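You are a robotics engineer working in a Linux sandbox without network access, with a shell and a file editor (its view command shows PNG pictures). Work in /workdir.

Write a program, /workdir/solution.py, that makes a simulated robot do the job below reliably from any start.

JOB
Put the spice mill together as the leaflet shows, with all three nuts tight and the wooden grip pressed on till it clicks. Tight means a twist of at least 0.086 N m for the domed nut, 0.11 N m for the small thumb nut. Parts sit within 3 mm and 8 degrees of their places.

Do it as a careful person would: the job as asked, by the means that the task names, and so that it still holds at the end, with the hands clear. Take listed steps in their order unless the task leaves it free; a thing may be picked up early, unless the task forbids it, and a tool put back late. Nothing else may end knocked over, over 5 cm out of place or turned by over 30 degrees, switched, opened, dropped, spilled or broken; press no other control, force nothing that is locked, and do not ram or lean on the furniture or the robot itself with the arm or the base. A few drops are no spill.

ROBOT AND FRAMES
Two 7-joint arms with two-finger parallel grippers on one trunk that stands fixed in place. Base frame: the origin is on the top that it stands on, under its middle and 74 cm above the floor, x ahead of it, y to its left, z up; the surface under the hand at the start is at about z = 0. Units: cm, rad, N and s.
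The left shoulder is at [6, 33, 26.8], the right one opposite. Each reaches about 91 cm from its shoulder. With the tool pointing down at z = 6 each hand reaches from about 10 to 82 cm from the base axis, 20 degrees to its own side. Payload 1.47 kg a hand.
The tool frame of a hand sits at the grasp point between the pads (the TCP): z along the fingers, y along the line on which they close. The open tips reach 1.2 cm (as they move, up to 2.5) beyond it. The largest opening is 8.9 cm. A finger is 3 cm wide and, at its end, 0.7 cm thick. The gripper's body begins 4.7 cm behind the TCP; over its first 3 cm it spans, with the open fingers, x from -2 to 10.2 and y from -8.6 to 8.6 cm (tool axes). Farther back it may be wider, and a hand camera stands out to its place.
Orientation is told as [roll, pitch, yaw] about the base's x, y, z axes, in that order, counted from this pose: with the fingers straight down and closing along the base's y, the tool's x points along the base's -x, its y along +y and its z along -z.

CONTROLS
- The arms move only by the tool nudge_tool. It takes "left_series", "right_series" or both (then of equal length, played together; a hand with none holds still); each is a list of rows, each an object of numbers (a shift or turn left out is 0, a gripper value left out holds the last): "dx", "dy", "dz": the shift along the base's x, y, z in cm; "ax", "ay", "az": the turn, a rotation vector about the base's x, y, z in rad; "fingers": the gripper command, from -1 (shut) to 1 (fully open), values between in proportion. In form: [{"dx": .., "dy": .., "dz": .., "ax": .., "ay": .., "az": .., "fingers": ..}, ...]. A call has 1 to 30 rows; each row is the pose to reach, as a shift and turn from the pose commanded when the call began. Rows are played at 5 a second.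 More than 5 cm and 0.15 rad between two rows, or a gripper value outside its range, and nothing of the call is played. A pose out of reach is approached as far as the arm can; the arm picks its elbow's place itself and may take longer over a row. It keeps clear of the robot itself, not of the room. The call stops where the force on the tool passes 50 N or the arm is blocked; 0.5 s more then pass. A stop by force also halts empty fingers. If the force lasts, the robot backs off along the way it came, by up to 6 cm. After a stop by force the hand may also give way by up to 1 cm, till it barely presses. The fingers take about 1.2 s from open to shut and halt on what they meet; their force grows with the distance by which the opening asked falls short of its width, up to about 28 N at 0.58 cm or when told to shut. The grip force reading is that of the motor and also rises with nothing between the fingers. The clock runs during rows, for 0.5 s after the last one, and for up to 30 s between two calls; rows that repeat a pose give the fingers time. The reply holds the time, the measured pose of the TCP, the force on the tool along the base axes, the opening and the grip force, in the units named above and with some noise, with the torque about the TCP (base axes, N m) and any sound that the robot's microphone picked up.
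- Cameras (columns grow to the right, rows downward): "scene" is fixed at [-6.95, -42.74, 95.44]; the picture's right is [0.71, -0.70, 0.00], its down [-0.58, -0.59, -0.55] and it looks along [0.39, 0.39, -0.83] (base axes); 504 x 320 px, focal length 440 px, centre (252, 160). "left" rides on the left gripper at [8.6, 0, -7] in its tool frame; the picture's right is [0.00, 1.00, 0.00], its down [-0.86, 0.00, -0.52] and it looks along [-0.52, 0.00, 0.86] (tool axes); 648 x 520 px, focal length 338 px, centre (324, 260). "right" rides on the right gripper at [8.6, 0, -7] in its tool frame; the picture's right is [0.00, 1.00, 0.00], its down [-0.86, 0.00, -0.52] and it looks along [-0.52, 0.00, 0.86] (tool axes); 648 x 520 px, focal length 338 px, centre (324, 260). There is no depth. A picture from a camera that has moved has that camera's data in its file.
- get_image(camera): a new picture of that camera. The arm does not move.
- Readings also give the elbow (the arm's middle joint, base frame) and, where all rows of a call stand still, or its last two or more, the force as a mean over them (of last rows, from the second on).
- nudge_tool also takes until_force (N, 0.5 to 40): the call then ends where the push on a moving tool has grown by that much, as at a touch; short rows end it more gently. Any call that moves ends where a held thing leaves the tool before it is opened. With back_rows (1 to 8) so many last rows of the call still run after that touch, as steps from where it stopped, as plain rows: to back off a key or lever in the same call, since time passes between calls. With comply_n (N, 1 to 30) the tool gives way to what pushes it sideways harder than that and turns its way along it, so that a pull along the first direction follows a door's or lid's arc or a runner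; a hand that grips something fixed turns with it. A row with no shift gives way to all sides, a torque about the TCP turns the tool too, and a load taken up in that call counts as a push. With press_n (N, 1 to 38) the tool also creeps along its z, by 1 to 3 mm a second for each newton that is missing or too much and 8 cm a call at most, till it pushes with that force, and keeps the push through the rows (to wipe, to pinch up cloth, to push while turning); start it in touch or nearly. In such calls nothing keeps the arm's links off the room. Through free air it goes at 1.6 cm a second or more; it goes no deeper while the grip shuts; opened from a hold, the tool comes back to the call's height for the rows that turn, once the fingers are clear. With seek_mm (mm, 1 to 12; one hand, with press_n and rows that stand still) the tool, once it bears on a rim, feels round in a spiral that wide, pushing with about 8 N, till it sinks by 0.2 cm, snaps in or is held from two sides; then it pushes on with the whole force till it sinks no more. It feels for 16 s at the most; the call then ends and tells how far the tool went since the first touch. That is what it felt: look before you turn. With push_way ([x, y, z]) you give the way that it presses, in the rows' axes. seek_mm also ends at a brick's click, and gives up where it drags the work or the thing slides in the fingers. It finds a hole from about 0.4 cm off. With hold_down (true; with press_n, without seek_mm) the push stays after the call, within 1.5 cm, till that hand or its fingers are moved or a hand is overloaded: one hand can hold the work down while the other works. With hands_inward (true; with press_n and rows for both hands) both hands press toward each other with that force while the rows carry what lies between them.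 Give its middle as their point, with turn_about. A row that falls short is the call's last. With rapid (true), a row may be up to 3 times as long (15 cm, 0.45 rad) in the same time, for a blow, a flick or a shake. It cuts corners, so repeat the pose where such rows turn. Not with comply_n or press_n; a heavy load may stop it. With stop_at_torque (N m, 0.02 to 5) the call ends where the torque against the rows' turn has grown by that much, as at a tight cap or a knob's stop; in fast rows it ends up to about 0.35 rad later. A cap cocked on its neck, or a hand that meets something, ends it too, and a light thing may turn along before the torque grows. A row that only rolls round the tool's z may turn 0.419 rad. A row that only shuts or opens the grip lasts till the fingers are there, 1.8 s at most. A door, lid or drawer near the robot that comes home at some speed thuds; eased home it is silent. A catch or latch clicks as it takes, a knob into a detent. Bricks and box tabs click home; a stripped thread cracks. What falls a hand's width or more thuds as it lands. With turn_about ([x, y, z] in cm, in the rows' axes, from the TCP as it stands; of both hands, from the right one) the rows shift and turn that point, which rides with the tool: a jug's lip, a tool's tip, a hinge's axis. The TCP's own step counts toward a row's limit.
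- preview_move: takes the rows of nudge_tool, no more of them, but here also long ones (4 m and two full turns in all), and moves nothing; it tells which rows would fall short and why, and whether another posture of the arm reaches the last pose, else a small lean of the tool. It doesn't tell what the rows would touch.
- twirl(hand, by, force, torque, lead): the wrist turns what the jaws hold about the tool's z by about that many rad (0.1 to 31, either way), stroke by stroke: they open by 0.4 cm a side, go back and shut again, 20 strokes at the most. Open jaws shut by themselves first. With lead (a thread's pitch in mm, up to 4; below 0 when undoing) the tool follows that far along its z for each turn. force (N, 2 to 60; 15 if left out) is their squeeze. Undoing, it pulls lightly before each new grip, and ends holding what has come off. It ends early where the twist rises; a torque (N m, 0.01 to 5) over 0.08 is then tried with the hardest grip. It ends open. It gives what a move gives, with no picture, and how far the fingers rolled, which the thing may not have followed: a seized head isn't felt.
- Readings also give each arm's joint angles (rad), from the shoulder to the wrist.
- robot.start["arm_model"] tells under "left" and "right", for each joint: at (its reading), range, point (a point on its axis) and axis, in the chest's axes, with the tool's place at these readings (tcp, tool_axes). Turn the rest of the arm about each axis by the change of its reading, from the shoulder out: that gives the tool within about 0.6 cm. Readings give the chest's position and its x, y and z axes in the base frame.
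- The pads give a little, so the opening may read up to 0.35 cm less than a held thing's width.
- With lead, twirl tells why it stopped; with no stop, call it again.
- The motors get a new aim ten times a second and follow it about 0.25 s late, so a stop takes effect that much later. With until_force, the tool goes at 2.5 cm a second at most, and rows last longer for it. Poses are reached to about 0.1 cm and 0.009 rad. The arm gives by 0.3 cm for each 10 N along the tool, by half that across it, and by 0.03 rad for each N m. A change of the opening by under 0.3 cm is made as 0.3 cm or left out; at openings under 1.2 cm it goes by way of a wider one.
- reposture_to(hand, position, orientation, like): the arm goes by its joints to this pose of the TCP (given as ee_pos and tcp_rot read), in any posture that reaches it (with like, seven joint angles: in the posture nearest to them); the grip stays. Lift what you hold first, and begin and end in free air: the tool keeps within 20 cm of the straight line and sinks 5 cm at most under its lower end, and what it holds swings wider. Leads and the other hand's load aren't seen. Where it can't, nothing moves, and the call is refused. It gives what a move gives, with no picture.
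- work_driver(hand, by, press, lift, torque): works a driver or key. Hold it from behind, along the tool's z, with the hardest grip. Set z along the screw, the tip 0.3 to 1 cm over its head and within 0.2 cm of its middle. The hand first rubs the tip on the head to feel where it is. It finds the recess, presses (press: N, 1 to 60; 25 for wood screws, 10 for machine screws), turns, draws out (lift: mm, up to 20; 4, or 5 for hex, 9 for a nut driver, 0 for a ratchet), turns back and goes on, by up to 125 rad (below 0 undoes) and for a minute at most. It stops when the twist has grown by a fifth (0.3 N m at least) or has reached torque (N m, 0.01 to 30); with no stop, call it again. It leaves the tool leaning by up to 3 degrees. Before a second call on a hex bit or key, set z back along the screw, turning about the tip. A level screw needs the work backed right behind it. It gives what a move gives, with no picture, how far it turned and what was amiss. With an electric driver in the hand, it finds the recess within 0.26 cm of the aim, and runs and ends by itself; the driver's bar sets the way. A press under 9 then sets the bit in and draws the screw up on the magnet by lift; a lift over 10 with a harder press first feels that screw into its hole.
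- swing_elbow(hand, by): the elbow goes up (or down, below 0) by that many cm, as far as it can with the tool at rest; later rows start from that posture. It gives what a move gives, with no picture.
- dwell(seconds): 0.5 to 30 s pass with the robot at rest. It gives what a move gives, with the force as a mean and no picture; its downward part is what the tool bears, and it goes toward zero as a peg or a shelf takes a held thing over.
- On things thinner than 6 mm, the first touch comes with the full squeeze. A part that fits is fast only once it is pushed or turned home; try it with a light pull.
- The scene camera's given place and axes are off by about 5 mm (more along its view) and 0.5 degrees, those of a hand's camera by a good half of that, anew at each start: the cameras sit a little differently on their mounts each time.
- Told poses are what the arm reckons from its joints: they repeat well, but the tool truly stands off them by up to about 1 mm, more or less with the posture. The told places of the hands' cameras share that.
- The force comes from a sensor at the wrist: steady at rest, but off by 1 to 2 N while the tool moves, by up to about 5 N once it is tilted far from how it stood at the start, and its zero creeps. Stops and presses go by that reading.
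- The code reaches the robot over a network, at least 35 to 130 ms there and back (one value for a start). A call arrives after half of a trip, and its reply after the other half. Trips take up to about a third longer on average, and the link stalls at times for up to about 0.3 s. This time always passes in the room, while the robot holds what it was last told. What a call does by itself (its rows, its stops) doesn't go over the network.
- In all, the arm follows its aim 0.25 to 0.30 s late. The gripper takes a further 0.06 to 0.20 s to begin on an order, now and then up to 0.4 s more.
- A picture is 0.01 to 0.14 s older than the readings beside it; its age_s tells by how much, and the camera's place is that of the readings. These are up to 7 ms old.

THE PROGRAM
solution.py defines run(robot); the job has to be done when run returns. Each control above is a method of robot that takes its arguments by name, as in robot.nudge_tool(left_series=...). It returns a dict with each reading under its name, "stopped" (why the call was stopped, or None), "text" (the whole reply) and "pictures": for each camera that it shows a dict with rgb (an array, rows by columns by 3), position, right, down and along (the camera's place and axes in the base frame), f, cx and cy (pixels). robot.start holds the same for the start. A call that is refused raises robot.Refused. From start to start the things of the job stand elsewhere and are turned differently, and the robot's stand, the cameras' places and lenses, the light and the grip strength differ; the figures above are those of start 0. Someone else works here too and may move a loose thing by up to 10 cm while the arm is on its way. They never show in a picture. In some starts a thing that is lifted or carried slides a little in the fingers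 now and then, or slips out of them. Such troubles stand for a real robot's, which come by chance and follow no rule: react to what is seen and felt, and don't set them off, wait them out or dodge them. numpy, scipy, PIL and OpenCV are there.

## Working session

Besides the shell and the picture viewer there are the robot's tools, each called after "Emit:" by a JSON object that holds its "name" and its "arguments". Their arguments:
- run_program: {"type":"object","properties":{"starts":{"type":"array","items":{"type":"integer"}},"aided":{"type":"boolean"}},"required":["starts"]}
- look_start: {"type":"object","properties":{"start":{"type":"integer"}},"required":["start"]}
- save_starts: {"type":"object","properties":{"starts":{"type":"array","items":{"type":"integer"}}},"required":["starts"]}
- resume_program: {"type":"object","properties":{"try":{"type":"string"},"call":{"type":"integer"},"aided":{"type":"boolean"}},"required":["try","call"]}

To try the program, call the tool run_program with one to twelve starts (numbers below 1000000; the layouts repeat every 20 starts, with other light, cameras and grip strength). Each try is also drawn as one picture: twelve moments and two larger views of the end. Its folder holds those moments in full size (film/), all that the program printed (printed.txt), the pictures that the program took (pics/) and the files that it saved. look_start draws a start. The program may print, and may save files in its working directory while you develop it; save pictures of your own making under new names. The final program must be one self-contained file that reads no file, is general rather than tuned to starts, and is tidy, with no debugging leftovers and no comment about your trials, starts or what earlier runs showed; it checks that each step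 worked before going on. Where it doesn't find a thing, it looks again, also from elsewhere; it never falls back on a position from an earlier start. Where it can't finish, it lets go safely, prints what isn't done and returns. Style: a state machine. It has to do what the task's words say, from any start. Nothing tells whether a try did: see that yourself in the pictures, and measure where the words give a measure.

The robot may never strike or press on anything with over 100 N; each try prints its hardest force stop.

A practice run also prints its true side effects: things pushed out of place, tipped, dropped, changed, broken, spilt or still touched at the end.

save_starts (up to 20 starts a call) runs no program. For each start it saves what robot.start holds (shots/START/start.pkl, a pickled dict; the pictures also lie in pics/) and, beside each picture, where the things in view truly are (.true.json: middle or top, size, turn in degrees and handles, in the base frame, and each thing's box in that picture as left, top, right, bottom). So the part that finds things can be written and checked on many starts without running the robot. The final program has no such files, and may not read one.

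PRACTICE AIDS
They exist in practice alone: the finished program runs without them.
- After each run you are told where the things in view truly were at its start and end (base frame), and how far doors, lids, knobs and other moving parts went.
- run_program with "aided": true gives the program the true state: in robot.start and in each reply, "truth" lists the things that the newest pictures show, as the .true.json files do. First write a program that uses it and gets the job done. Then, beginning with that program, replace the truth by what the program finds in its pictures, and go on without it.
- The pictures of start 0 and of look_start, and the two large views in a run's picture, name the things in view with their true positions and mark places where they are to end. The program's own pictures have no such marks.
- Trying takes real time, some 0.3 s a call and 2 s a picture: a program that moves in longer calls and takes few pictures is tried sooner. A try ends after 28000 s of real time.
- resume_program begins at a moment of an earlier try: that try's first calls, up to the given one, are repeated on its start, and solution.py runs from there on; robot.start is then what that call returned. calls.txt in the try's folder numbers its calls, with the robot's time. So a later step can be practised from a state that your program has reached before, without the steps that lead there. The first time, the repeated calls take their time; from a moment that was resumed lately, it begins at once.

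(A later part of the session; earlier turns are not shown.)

```bash
cd /workdir; wc -l src/*.py; cat src/70_hands.py
```

```text
   270 src/10_shapes.py
    71 src/20_parts.py
   166 src/30_vision.py
   155 src/40_body.py
   171 src/50_search.py
   244 src/60_bench.py
   251 src/70_hands.py
   288 src/80_plans.py
   527 src/90_job.py
   140 src/debug.py
    17 src/gather.py
  2300 total
# ---------------------------------------------------------------- moving the arms

SHUT = 0.0
PITCH = 0.1
MOST_CALLS = 2500


class Trouble(Exception):
    """A step did not go as meant."""


class Shortfall(Trouble):
    """The robot would not make a move, or not all of it."""


@dataclass
class Load:
    name: str
    width: float
    thing: Thing  # in the tool's frame


class Rig:
    def __init__(self, robot, bench):
        self.robot, self.bench, self.reply, self.calls, self.heard = robot, bench, robot.start, 0, ""
        self.hands = [Hand(self, side) for side in ("left", "right")]
        self.hands[0].other, self.hands[1].other = self.hands[::-1]

    def call(self, control, **arguments):
        self.calls += 1
        try:
            self.reply = getattr(self.robot, control)(**arguments)
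        except self.robot.Refused as refusal:
            raise Shortfall(f"refused: {refusal}") from None
        self.heard += str(self.reply.get("heard") or "")
        for hand in self.hands:
            hand.read()
        return self.reply["stopped"]


class Hand:
    def __init__(self, rig, side):
        self.rig, self.bench, self.side, self.chain = rig, rig.bench, side, Chain(rig.robot.start, side)
        self.sign = 1 if side == "left" else -1
        self.mount, self.load, self.other, self.barred = np.zeros(6), None, None, []
        self.shoulder = Block(both(9.5), both(9.5), (17, 36), at=self.chain.points[0] * [1, 1, 0])
        self.home = np.array([20, 55 * self.sign, 32]), tool_axes(-2.15 * self.sign)
        self.home_q = next(self.chain.postures(*self.home))
        self.read()

    def read(self):
        def reading(key):
            return np.array(self.rig.reply[f"{self.side}_{key}"], float)

        self.p, self.R, self.q = reading("ee_pos"), from_angles(reading("tcp_rot")), reading("joint angles")
        self.width, self.force, self.torque = float(reading("grip_width")), reading("ft_force"), reading("ft_torque")
        if self.load:
            self.bench.things[self.load.name] = self.load.thing.placed(self.R, self.p)

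    def pose_for(self, thing):
        """The tool's pose that brings the held part to this pose."""
        R = thing.R @ self.load.thing.R.T
        return thing.t - R @ self.load.thing.t, R

    def blocks(self, q=None):
        p, R = (self.p, self.R) if q is None else self.chain.forward(q)[:2]
        return [Blocks(finger_blocks(self.width) + palm_blocks(self.width), R, p),
                Blocks(self.chain.link_blocks(self.q if q is None else q) + [self.shoulder])]

    def picture(self):
        picture = self.rig.robot.get_image(camera=self.side)["pictures"][self.side]
        own = [Blocks(finger_blocks(self.width) + palm_blocks(self.width)[-4:], self.R, self.p, 0.06),
               Blocks(self.chain.link_blocks(self.q)[:2])]
        return View(picture, self.side, self.mount, own + self.other.blocks(), self.bench.things)

    def sight_in(self, views):
        """Corrects the camera's mount by where its pictures, the last from this pose, show the fingertips."""
        told = views[-1].project(self.p + self.R @ [1.29, 0, tip_reach(self.width)])
        miss = (told - fingertips(views, told)) * 12 / views[-1].f
        if np.linalg.norm(miss) < 1:
            self.mount = self.mount + np.linalg.solve(UNKNOWN_MOUNT, 300 ** 2 * miss @ AT_TIPS)
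        for view in views:
            view.set_mount(self.mount)

    def fits(self, q, ground, obstacles, margin=1.5):
        """Whether the arm keeps clear of the things, of itself and of the obstacles in this posture."""
        p, R, joints, _ = self.chain.forward(q)
        palm = palm_dots(4.0)[::3] @ R.T + p
        limb = np.r_[np.linspace(joints[3], joints[4], 7), np.linspace(joints[4], p - 19 * R[:, 2], 4)]
        return (distance(p[:2], self.other.chain.points[0][:2]) > 27 and ground.gap(limb, 6) > 5.5
                and Blocks(self.chain.link_blocks(q)[:2] + [CAMERA_STAND]).distance(palm).min() > 2
                and Blocks([CAMERA_STAND]).distance(limb).min() > 7
                and all(blocks.distance(palm).min() > margin and blocks.distance(limb).min() > margin + 4.5 for blocks in obstacles))

    def strain(self, p, q):
        """How awkward a posture is, with the hand at p."""
        return self.chain.strain(q) + 0.05 * max(-self.sign * p[1] - 5, 0)

    def reach(self, p, R, ground, obstacles, sweep=0.0, margin=1.5):
        """A posture for the pose from which the wrist can still turn clockwise by `sweep`, or None."""
        for q in self.chain.postures(p, R):
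            wrist = q[6] - sweep * self.chain.forward(q)[3][6, 2]
            if abs(wrist) < 2.98 and all(distance(q, bad) > 0.4 for bad in self.barred) and self.fits(q, ground, obstacles, margin):
                return q
        return None

    def route(self, p, R, q, least=0):
        """How high to rise before and after the swing to a pose so that it is free, with the posture after it."""
        ground, obstacles = self.bench.ground(self.load and self.load.name), self.other.blocks()
        width, berth = round(self.width, 1), 2.5 if distance(p, self.p) < 25 else 5
        dots = np.vstack([finger_dots(width)[::5], palm_dots(width)[::2], *([self.load.thing.dots(100)] if self.load else [])])

        def free(q):
            tcp, tool, _, _ = self.chain.forward(q)
            radius = berth if min(distance(tcp[:2], p[:2]), distance(tcp[:2], self.p[:2])) > 8 else 2.5
            return ground.gap(dots @ tool.T + tcp, radius) > 2.5 and self.fits(q, ground, obstacles, 0.5)

        for height in (height for height in (0, 16, 22, 28, 34, 40, 46) if height >= least):
            start, end = (np.array([*point[:2], max(point[2], height)]) for point in (self.p, p))
            first, last = self.chain.inverse(start, self.R, self.q, 0), self.chain.inverse(end, R, q)
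            if first is not None and last is not None:
                if all(map(free, np.linspace(first, last, 8 + int(distance(start, end) / 4 + 4 * np.abs(last - first).max())))):
                    return start, end, last
        return None

    def travel(self, p, R, q):
        """Goes to a pose; where the robot refuses, on a higher way with shorter legs. A posture that fails is barred."""
        for least, bow in ((0, 12), (28, 4)):
            try:
                return self.swing(p, R, q, least, bow)
            except Shortfall as shortfall:
                reason = shortfall
        self.barred.append(q)
        raise reason

    def swing(self, p, R, q, least, most_bow):
        """Swings to a pose by the joints, in legs that are short enough for the arm to take them as planned."""
        start, end, q = self.route(p, R, q, least) or (*(np.array([*point[:2], max(point[2], 34)]) for point in (self.p, p)), q)
        if start[2] > self.p[2] + 0.1:
            self.move(start)
        bow = distance(self.chain.forward((self.q + q) / 2)[0], (self.p + end) / 2)
        for posture in np.linspace(self.q, q, 2 + int(np.sqrt(bow / most_bow)))[1:-1]:
            self.repose(*self.chain.forward(posture)[:2], posture)
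        self.repose(end, R, q)
        if end[2] > p[2] + 0.1:
            self.move(p, R)

    def repose(self, p, R, q):
        stopped = self.rig.call("reposture_to", hand=self.side, position=[float(x) for x in p],
                                orientation=[float(x) for x in to_angles(R)], like=[float(x) for x in q])
        self.mind_load()
        if stopped or distance(self.p, p) > 1:
            raise Trouble(f"the {self.side} arm did not get there: {stopped}")

    @property
    def parked(self):
        return distance(self.p, self.home[0]) < 1 and angle_between(self.R, self.home[1]) < 0.1

    def park(self):
        if not self.parked:
            self.travel(*self.home, self.home_q)

    def mind_load(self):
        if self.load and self.width < self.load.width * 0.6 - 0.2:
            name, self.load = self.load.name, None
            raise Trouble(f"the {name} slipped out")

    def play(self, poses, **options):
        """Plays poses, each with an opening or without, and tells whether the call was stopped."""
        rows = []
        for p, R, *opening in poses:
            row = dict(zip(("dx", "dy", "dz", "ax", "ay", "az"), [*(p - self.p), *turn_vector(R @ self.R.T)]))
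            row.update({"fingers": np.clip(2 * width / WIDEST - 1, -1, 1) for width in opening})
            rows.append({key: float(value) for key, value in row.items()})
        stopped = self.rig.call("nudge_tool", **{f"{self.side}_series": rows}, **options)
        self.mind_load()
        if "out of reach" in self.rig.reply["text"]:
            raise Shortfall(f"the {self.side} arm fell short")
        return bool(stopped)

    def stroke(self, height, first, sweep, opening):
        """Opens the fingers, turns them back to the first yaw, shuts them and turns on; tells whether the twist has risen."""
        def yielding(z):
            return np.array([*(self.p[:2] + 0.015 * np.clip(self.force[:2], -5, 5)), z])

        yaw = first - sweep / 2 + wrap(heading(self.R @ DOWN) - first + sweep / 2)
        back = [yaw - 0.004, *np.linspace(yaw, first + 0.004, int(abs(first - yaw) / 0.41) + 2)]
        self.play([(yielding(height), tool_axes(a), opening) for a in back] + [(yielding(height), tool_axes(first), SHUT)])
        on = [(yielding(height - PITCH * a / (2 * np.pi)), tool_axes(first - a)) for a in np.linspace(0, sweep, 6)[1:]]
        return self.play(on, stop_at_torque=0.1) or self.torque[2] > 0.1

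    def grip(self, width):
        self.play([(self.p, self.R, width)] * 2)

    def let_go(self, width):
        self.load = None
        self.grip(width)

    def line(self, p, R, step):
        swivel = turn_vector(R @ self.R.T)
        count = int(max(distance(p, self.p) / step, np.linalg.norm(swivel) / 0.12)) + 1
        return [(self.p + (p - self.p) * s, turn(swivel * s) @ self.R) for s in np.arange(1, count + 1) / count]

    def move(self, p, R=None, step=2.5):
        """A straight move through free air."""
        R = self.R if R is None else R
        poses = self.line(p, R, step) + [(p, R)] * 2
        for k in range(0, len(poses), 30):
            if self.play(poses[k:k + 30]):
                raise Trouble(f"the {self.side} hand was stopped: {self.rig.reply['stopped']}")
        if distance(self.p, p) > 0.6:
            raise Shortfall(f"the {self.side} arm fell short")

    def feel(self, p, force=3.0, step=0.15):
        """A straight move that ends at a touch; tells how much of the way is left."""
        way = unit(p - self.p)
        for _ in range(int(distance(p, self.p) / step / 28) + 1):
            if self.play(self.line(p, self.R, step)[:30], until_force=force):
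                break
        return (p - self.p) @ way

    def vantage(self, marks, shape, eyes, spans, slants, obstacles=()):
        """The pose and posture for the best look at some points, from another side than the other eyes, or None."""
        target, ground, body = marks.mean(0), self.bench.ground(), self.other.blocks()
        options = []
        for span, slant, bearing, upright in product(spans, slants, circle(18), (False, True)):
            p, R = camera_pose(target, span, bearing, slant, upright)
            alike = [1 - abs(np.sin(bearing - np.arctan2(*(eye - target)[1::-1]))) for eye in eyes]
            cost = 2 * max(alike, default=0) + 0.04 * span + 0.4 * abs(slant - slants[0]) + 0.5 * (1 + R[2, 2])
            options.append((cost + 0.04 * angle_between(R, self.R), p, R))
        good = []
        for cost, p, R in sorted(options, key=lambda option: option[0]):
            bound = min((option[0] for option in good), default=np.inf)
            if cost > bound:
                break
            if ground.gap(np.r_[finger_dots(0.5)[::5], palm_dots(0.5)[::2]] @ R.T + p, 2.5) < 2.5:
                continue
            eye = p + R @ CAMERA_AT
            cost += 4 * np.mean(~in_sight(marks + 0.7 * unit(eye - marks), eye, body, self.bench.things, shape))
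            q = self.reach(p, R, ground, [*body, *obstacles], margin=3.5) if cost < bound else None
            if q is not None and cost + self.chain.strain(q) < bound and self.route(p, R, q):
                good.append((cost + self.chain.strain(q), p, R, q))
        return good[-1][1:] if good else None

    def picture_from(self, p, R, q):
        self.travel(p, R, q)
        if abs(self.width - 0.5) > 0.3:
            self.grip(0.5)
        return self.picture()
```

```bash
cd /workdir; cat src/90_job.py | head -420
```

```text
# ---------------------------------------------------------------- the job

class State(Enum):
    SURVEY = auto()
    SQUARE_BOX = auto()
    NEXT_PART = auto()
    FIND = auto()
    SEARCH = auto()
    CHOOSE = auto()
    GRASP = auto()
    SET_DOWN = auto()
    CARRY = auto()
    LINE_UP = auto()
    SLIDE_IN = auto()
    PUSH_HOME = auto()
    INSERT = auto()
    START_THREAD = auto()
    SCREW = auto()
    PRESS_ON = auto()
    RELEASE = auto()
    CHECK = auto()
    RECOVER = auto()
    FINISH = auto()


# How often a state may be entered for one part.
LIMITS = {State.SURVEY: 3, State.SQUARE_BOX: 6, State.FIND: 24, State.SEARCH: 10, State.CARRY: 12, State.LINE_UP: 12,
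          State.PUSH_HOME: 4, State.SCREW: 4, State.PRESS_ON: 4, State.RECOVER: 16}

# The left hand's places, yaws and leans for an overview of the table; the right hand's are their mirror images.
OVERVIEW = [((34, 3, 26), 0.1, 0.15), ((42, 37, 26), 1.3, 0.45), ((23, 56, 28), 1.9, 0.55),
            ((20, 16, 29), 1.5, 0.2), ((25, 24, 28), 3.1, 0.3), ((31, 17, 26), 4.5, 0.6)]


class Job:
    def __init__(self, robot):
        self.bench = Bench()
        self.rig, self.things = Rig(robot, self.bench), self.bench.things
        self.left, self.right = self.rig.hands
        self.step, self.plan, self.stage, self.views = None, None, 0, []
        self.visits, self.failed, self.last_place = Counter(), [], None
        self.threaded, self.clicked, self.free_force = False, False, 0.0

    @property
    def hand(self):
        return self.plan.hand

    @property
    def part(self):
        return self.things[self.step.name]

    def run(self, state=State.SURVEY):
        while state is not State.FINISH:
            self.visits[state] += 1
            if self.visits[state] > LIMITS.get(state, np.inf) or self.rig.calls > MOST_CALLS:
                break
            try:
                state = getattr(self, state.name.lower())()
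            except Trouble as trouble:
                print(f"{state.name}: {trouble}")
                state = State.RECOVER
        self.finish()

    # ------------------------------------------------------------ looking

    def look(self, marks, shape, count, spans, slants, views=()):
        """Adds pictures of some points from new sides, taken by the nearer hand if it can."""
        views, target = list(views), marks.mean(0)
        near = min(self.rig.hands, key=lambda hand: abs(hand.home[0][1] - target[1]) + 22 * hand.parked)
        for _ in range(count):
            for hand in (near, near.other):
                hand.other.park()
                pose = hand.vantage(marks, shape, [view.eye for view in views], spans, slants)
                if pose:
                    views.append(hand.picture_from(*pose))
                    break
        if not views:
            raise Trouble("no place to look from")
        return views

    def overview(self, shift):
        views = []
        for hand in self.rig.hands:
            hand.other.park()
            own = []
            for (x, y, z), yaw, lean in OVERVIEW:
                p, R = np.array([x + shift, hand.sign * y, z + abs(shift)], float), tool_axes(hand.sign * yaw, lean)
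                q = hand.reach(p, R, self.bench.ground(), hand.other.blocks())
                if q is not None:
                    own.append(hand.picture_from(p, R, q))
            hand.sight_in(own)
            views += own
        return views

    def survey(self):
        self.things.clear()
        views = self.overview(3 * (self.visits[State.SURVEY] - 1))
        if not self.bench.find_fixtures(views):
            return State.SURVEY
        self.bench.find_parts(Relief(views, *TABLE, 0.25))
        self.bench.measure_all(views)
        for view in views:
            (self.left if view.side == "left" else self.right).mount = view.mount
        return State.SQUARE_BOX

    def find(self):
        if self.step.name not in self.things:
            return State.SEARCH
        self.last_place, self.views = self.part.middle, []
        for count in (2, 1):
            span = 19 + self.part.shape.radius
            self.views = self.look(self.part.dots(30), self.part.shape, count, (span, span + 5), (0.7, 0.5, 0.9), self.views)
            if not self.bench.locate(self.step.name, self.views):
                return State.SEARCH
            if tilt(self.part.R) < 0.03:
                break
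        return State.CHOOSE

    def search(self):
        """Looks around the place where the part was last seen, and the next time all over the table."""
        name = self.step.name
        self.things.pop(name, None)
        if self.last_place is not None:
            middle, self.last_place = self.last_place * [1, 1, 0], None
            marks = middle + [(x, y, 1.5) for x, y in product((-9, -3, 3, 9), repeat=2)]
            views = self.look(marks, None, 4, (34, 39), (0.3, 0.45))
            self.bench.find_parts(Relief(views, middle[:2] - 24, middle[:2] + 24, 0.2))
        else:
            views, across = [], 3 * (self.visits[State.SEARCH] % 3)
            for board, corner in product(self.bench.boards, [(9, 8), (9, -8), (-11, -9), (-11, 9)]):
                marks = board.t + [(corner[0] + x, corner[1] + y, 1.5) for x, y in product((-4, 4), repeat=2)]
                views = self.look(marks, None, 1, (31 + across, 38), (0.3, 0.45), views)
            self.bench.find_parts(Relief(views, *TABLE, 0.25))
            if name not in self.things:
                self.bench.mistaken.clear()
                self.bench.find_parts_anew(Relief(views + self.overview(across - 3), *TABLE, 0.25))
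        return State.FIND

    # ------------------------------------------------------------ taking a part

    def square_box(self):
        """The drawer goes in from the front, so a box that faces away is turned by its seat ring."""
        box, ground = self.bench.box, self.bench.ground()
        angle = np.clip(-heading(box.R), -1.7, 1.7)
        if abs(angle) < 0.35:
            return State.NEXT_PART
        p = box.t + UP * (BOX_TOP + 0.15 + tip_reach(6.4))
        options = [(hand, R, hand.reach(p, R, ground, hand.other.blocks(hand.other.home_q), -1.15 * angle))
                   for hand in self.rig.hands for R in map(tool_axes, circle(12))]
        hand, R, q = min((option for option in options if option[2] is not None), key=lambda option: Chain.strain(option[2]))
        hand.other.park()
        hand.travel(p + 6 * UP, R, q)
        hand.grip(7.8)
        if self.bench.follow_box([hand.picture()]) > 1:
            return State.SQUARE_BOX
        if hand.feel(p, 5, 0.3) > 0.3:
            raise Trouble("the fingers did not get round the seat ring")
        hand.grip(SHUT)
        shift = [0, np.clip(np.mean([board.t[1] for board in self.bench.boards]) - box.t[1], -3, 3), 0]
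        hand.move(hand.p + shift + 0.1 * UP, step=0.5)
        hand.move(hand.p, about_z(1.1 * angle) @ R)
        hand.grip(7.8)
        hand.move(hand.p + 8 * UP)
        self.bench.move_box(box.moved(shift, about_z(angle)))
        self.bench.follow_box(self.look(self.bench.box.dots(30), box.shape, 2, (32, 37), (0.5, 0.3)))
        return State.SQUARE_BOX

    def next_part(self):
        remaining = [step for step in STEPS if step.name not in self.bench.fitted]
        if not remaining:
            return State.FINISH
        self.step, self.plan = remaining[0], None
        self.visits, self.failed, self.last_place, self.threaded = Counter(), [], None, False
        return State.FIND

    def choose(self):
        self.plan = Planner(self.rig, self.step, self.failed).plan()
        if not self.plan:
            raise Trouble(f"no way to grasp the {self.step.name}")
        return State.GRASP

    def grasp(self):
        plan, hand, name, width = self.plan, self.hand, self.step.name, self.plan.pinch.band.width
        p, R = plan.pinch.pose(plan.spin, self.part)
        self.failed.append((self.part.middle, R, hand))
        above = way_out(R) * (self.part.skin[:, 2].max() - (p + tip_reach(width) * R[:, 2])[2] + 3.5)
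        hand.other.park()
        hand.travel(p + above, R, plan.q)
        hand.grip(plan.opening)
        if not self.bench.confirm(name, hand.picture(), self.views):
            return State.FIND
        p, R = plan.pinch.pose(plan.spin, self.part)
        hand.move(p + above, R, 1.0)
        if hand.feel(p, 4, 0.25) > 0.25:
            raise Trouble(f"the fingers met something beside the {name}")
        hand.grip(SHUT)
        if not -0.45 < hand.width - width < 0.3:
            raise Trouble(f"the fingers did not close on the {name}")
        centred = hand.p + hand.R[:, 1] * ((p - hand.p) @ hand.R[:, 1])
        hand.load = Load(name, width, self.part.within(R, centred))
        if hand.feel(hand.p + 3.5 * UP, 12, 0.35) > 0.5:
            hand.feel(p, 2, 0.2)
            hand.let_go(plan.opening)
            raise Trouble(f"the {name} did not come up")
        return State.CARRY if plan.to_seat else State.SET_DOWN

    def set_down(self):
        hand, goal = self.hand, self.plan.goal
        p, R = hand.pose_for(goal.thing)
        hand.other.park()
        hand.travel(p + 5 * UP, R, goal.q)
        hand.feel(p + UP * (goal.drop - 0.25), 2.5, 0.2)
        hand.let_go(min(hand.width + 1.2, WIDEST))
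        hand.move(hand.p + 5 * UP)
        self.things[self.step.name] = goal.thing
        return State.FIND

    # ------------------------------------------------------------ putting it in

    def target(self, height=0.0, aside=(0, 0, 0)):
        """Where the part is wanted, at some height over its seat."""
        step, base = self.step, self.things[self.step.base]
        thing = Thing(self.part.shape, self.plan.goal.thing.R, np.add(step.seat, aside)).placed(base.R, base.t).moved(height * UP)
        if step.guide == "spindle":
            spindle = self.things["spindle"]
            thing.t[:2] = spindle.at([0, 0, min(thing.middle[2], SPINDLE_TOP) - spindle.t[2]])[:2]
            if step.name == "crank":
                thing.R = about_z(wrap(heading(spindle.R) - heading(thing.R), QUARTER)) @ thing.R
        return thing

    def staged(self):
        return self.target(self.step.stages[self.stage], DRAWER_OUT * (self.step.name == "drawer"))

    def bring_helper(self, marks, poses=()):
        """Takes the other hand to where it sees these points, clear of the working arm in the given poses."""
        hand, helper = self.hand, self.hand.other
        postures = [hand.chain.inverse(p, R, hand.q, 0) for p, R in poses]
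        obstacles = [blocks for q in postures if q is not None for blocks in hand.blocks(q)]
        helper.grip(SHUT)
        for _ in range(3):
            pose = helper.vantage(marks, self.part.shape, [hand.p + hand.R @ CAMERA_AT], (23, 27, 32), (1.05, 0.85, 1.25), obstacles)
            with suppress(Shortfall):
                return pose and helper.travel(*pose)

    def both_views(self):
        return [hand.picture() for hand in self.rig.hands if not hand.parked]

    def carry(self):
        hand, step, self.stage = self.hand, self.step, 0
        hand.other.park()
        staged = self.staged()
        p, R = hand.pose_for(staged)
        top = max(self.things[name].skin[:, 2].max() for name in ("box", *self.bench.fitted))
        hand.travel(p + UP * max(3, top + 2 - staged.t[2]), R, self.plan.goal.q)
        seat, _ = hand.pose_for(self.target(0, DRAWER_LET_GO * (step.name == "drawer")))
        carried, self.things[step.name] = self.part, staged
        lower = staged.dots(60)
        lower = lower[lower[:, 2] < staged.t[2] + 2.5]
        marks = np.r_[lower, np.linspace(staged.t - 0.7 * UP, staged.t - 2 * UP, len(lower))] if step.name != "drawer" else lower
        self.bring_helper(marks, [(p, R), (seat, R), (seat, about_z(-step.sweep / 2) @ R), (seat, about_z(-step.sweep) @ R)])
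        self.things[step.name] = carried
        views = self.both_views()
        if self.bench.follow_box(views) > 1.5:
            return State.CARRY
        self.measure(views)
        return State.LINE_UP

    def measure(self, views):
        """Measures the held part together with the mill, so that the cameras' errors cancel."""
        hand, load, kind = self.hand, self.hand.load, KIND[self.step.name]
        firm, loose = (grip_tie(hand.R[:, 1], self.part.R[:, 2], kind in ("hopper", "ring", "spindle"), free) for free in (False, True))
        slides = [(0, 0, 0), *product((-0.4, 0, 0.4), [0], (-0.4, 0.4, 0.8))]
        slid = best_of([refine(self.part.moved(hand.R @ slide), views, (3, 2, 1.5), firm) for slide in slides], views)
        pivots = [turn(angle * hand.R[:, 1]) for angle in (0, *both(0.15), *both(0.3))]
        pivoted = best_of([refine(slid.moved(R=R), views, (4, 3, 2, 1.5), loose) for R in pivots], views)
        gain = support(pivoted, views)[0] - support(slid, views)[0]
        part, tie = (pivoted, loose) if gain > (0.12 if self.step.sweep else 0.04) else (slid, firm)
        part, = self.bench.measure_mill(views, [part], [tie])
        if support(part, views)[0] < 0.35:
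            raise Trouble(f"the {load.name} is not seen in the hand")
        load.thing = (keyed(kind, part, views) if kind in KEYS else part).within(hand.R, hand.p)
        if self.step.name == "crank":
            self.things["spindle"] = keyed("spindle", self.things["spindle"], views)
        hand.read()

    def line_up(self):
        hand = self.hand
        p, R = hand.pose_for(self.staged())
        hand.move(np.array([*p[:2], hand.p[2]]), R, 1.0)
        if hand.feel(p, 3, 0.4) > 0.3:
            raise Trouble(f"the {self.step.name} touched too early")
        for _ in range(3):
            self.measure(self.both_views())
            staged = self.staged()
            miss = distance(self.part.t, staged.t) + 3 * angle_between(self.part.R, staged.R)
            hand.move(*hand.pose_for(staged), 1.0)
            if miss < 0.25:
                break
        return State.SLIDE_IN if self.step.name == "drawer" else State.INSERT

    def slide_in(self):
        hand, out = self.hand, self.hand.p
        aside = [(0, 0, 0), (0, 0, -0.15), (0, 0.17, -0.05), (0, -0.17, -0.05), (0, 0, 0.12)][(self.visits[State.SLIDE_IN] - 1) % 5]
        plinth, entered, inside = (hand.pose_for(self.target(0, place + aside))[0]
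                                   for place in (DRAWER_ON_PLINTH, DRAWER_ENTERED, DRAWER_LET_GO))
        hand.feel(np.array([*plinth[:2], out[2]]), 3, 0.15)
        hand.feel(plinth, 3, 0.1)
        if hand.feel(entered, 3.5, 0.15) > 0.5 or hand.feel(inside, 7, 0.2) > 1.8:
            hand.move(np.array([*out[:2], hand.p[2]]), step=1.0)
            hand.move(out, step=1.0)
            return State.LINE_UP
        hand.let_go(hand.width + 1.2)
        hand.move(hand.p + 4 * UP)
        return State.PUSH_HOME

    def push_home(self):
        """Pushes the drawer in by its knob; where the fingers come to a stop tells whether it is home."""
        hand, seat = self.hand, self.target()
        knob = np.array([-7.0, 0, 1.0 + tip_reach(0)])
        before = self.part.at(knob - [0.9, 0, 0])
        hand.move(np.array([*before[:2], hand.p[2]]), seat.R @ tool_axes(self.plan.spin))
        hand.grip(SHUT)
        hand.feel(before, 3, 0.3)
        hand.feel(seat.at(knob + [0.7, 0, 0]), 2 + 2 * self.visits[State.PUSH_HOME], 0.15)
        stop = hand.p
        hand.move(hand.p - seat.R[:, 0])
        hand.move(hand.p + 11 * UP)
        self.bench.follow_box(self.both_views())
        seat = self.target()
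        short = knob[0] - seat.own(stop)[0]
        self.things["drawer"] = seat.moved(-max(short, 0) * seat.R[:, 0])
        if short < -0.45:
            return State.SEARCH
        return State.PUSH_HOME if short > 0.22 else self.done()

    def stir(self, radius, angle, force):
        """Moves the part about under a light push, so that it finds its hole."""
        hand, part = self.hand, self.part
        phases = [*circle(10)[1:], 0]
        poses = [hand.pose_for(Thing(part.shape, about_z(angle * np.sin(a)) @ part.R,
                                     part.t + radius * np.array([np.cos(2 * a), np.sin(2 * a), 0]) * (a > 0))) for a in phases]
        hand.play(poses, press_n=force, push_way=[0, 0, -1])

    def insert(self):
        hand, step, self.free_force = self.hand, self.step, self.hand.force[2]
        last = self.stage + 1 == len(step.stages)
        height = (self.plan.goal.drop or -0.15) if last else step.stages[self.stage + 1]
        p, start = hand.pose_for(self.target(height))[0], hand.p
        allowed = 0.2 - min(height, 0) + (1.1 if step.sweep else 0.15 if step.name == "grip" else 0)
        force = float(np.clip(3 + self.free_force, 1.5, 8))
        for radius, angle in ((0.07, 0.05), (0.14, 0.1), (0.22, 0.16), (0.1, 0.2), (0, 0)):
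            if hand.p[2] - p[2] < 0.05 or hand.feel(p) < allowed:
                if not last:
                    self.stage += 1
                    return State.LINE_UP
                return State.START_THREAD if step.sweep else State.PRESS_ON if step.name == "grip" else State.RELEASE
            if radius:
                self.stir(radius, angle * (KIND[step.name] not in ROUND), force)
                p[:2] = hand.p[:2]
        hand.move(np.array([*hand.p[:2], start[2]]), step=1.0)
        return State.LINE_UP

    def release(self):
        hand = self.hand
        if self.step.name == "crank":
            hand.move(*hand.pose_for(Thing(self.part.shape, self.bench.box.R @ self.plan.goal.thing.R, self.part.t)))
        hand.let_go(min(hand.width + 0.8, WIDEST))
        hand.feel(hand.p + 2.5 * UP, 5, 0.4)
        hand.grip(min(hand.width + 2, WIDEST))
        hand.move(hand.p + 3 * UP)
        return State.CHECK

    # ------------------------------------------------------------ nuts and grip

    def cage_crank(self):
        """The other hand's fingers stand on both sides of the crank, so that it cannot swing."""
        helper, crank, box = self.hand.other, self.things["crank"], self.bench.box

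        def pose(way):
            R = tool_axes(way + np.pi, -1.0)
            return box.t + about_z(way) @ [8.3, 0, 15.3] - tip_reach(2.2) * R[:, 2], R

        p, R = pose(heading(crank.R))
        q = helper.reach(p - 11 * R[:, 2], R, self.bench.ground(), self.hand.blocks())
        if q is None:
            raise Trouble("no way to hold the crank")
        helper.travel(p - 11 * R[:, 2], R, q)
        helper.grip(6)
        if helper.feel(p, 4, 0.4) > 0.5:
            raise Trouble("the fingers did not get round the crank")
        helper.grip(2.2)
        helper.move(*pose(heading(box.R) - QUARTER + 0.06), 0.5)

    def uncage_crank(self):
        helper = self.hand.other
        helper.grip(5)
        helper.move(helper.p - 11 * helper.R[:, 2])
        self.things["crank"] = Thing(SHAPES["crank"], self.bench.box.R @ about_z(-QUARTER), self.things["crank"].t)

    def start_thread(self):
        """Turns the nut under a light push, then tries with a light pull whether it has found its thread."""
        hand, step, nut = self.hand, self.step, self.part
        poses = [hand.pose_for(Thing(nut.shape, about_z(-a) @ nut.R, nut.t)) for a in np.linspace(0, step.sweep, 19)[1:]]
        hand.play(poses, press_n=4, push_way=[0, 0, -1])
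        nut = self.part
        for _ in range(5):
            hand.play([(hand.p + 0.17 * UP, hand.R)] * 3)
            if hand.force[2] < self.free_force - 1.5:
                hand.load, self.threaded, self.things[step.name] = None, True, nut
                return State.SCREW
        hand.move(hand.p + 0.6 * UP)
        return State.LINE_UP

    def screw(self):
        hand, step, nut, opening = self.hand, self.step, self.part, self.plan.pinch.band.width + 0.7
        first = heading(self.bench.box.R @ self.plan.goal.thing.R) + self.plan.spin
        centre = self.plan.pinch.pose(self.plan.spin, Thing(nut.shape, np.eye(3), nut.t))[0]
        lowest = centre[2] - (nut.t[2] - step.seat[2])
        if distance(hand.p, centre) > 1:
            hand.travel(centre + 5 * UP, tool_axes(first), self.plan.goal.q)
```

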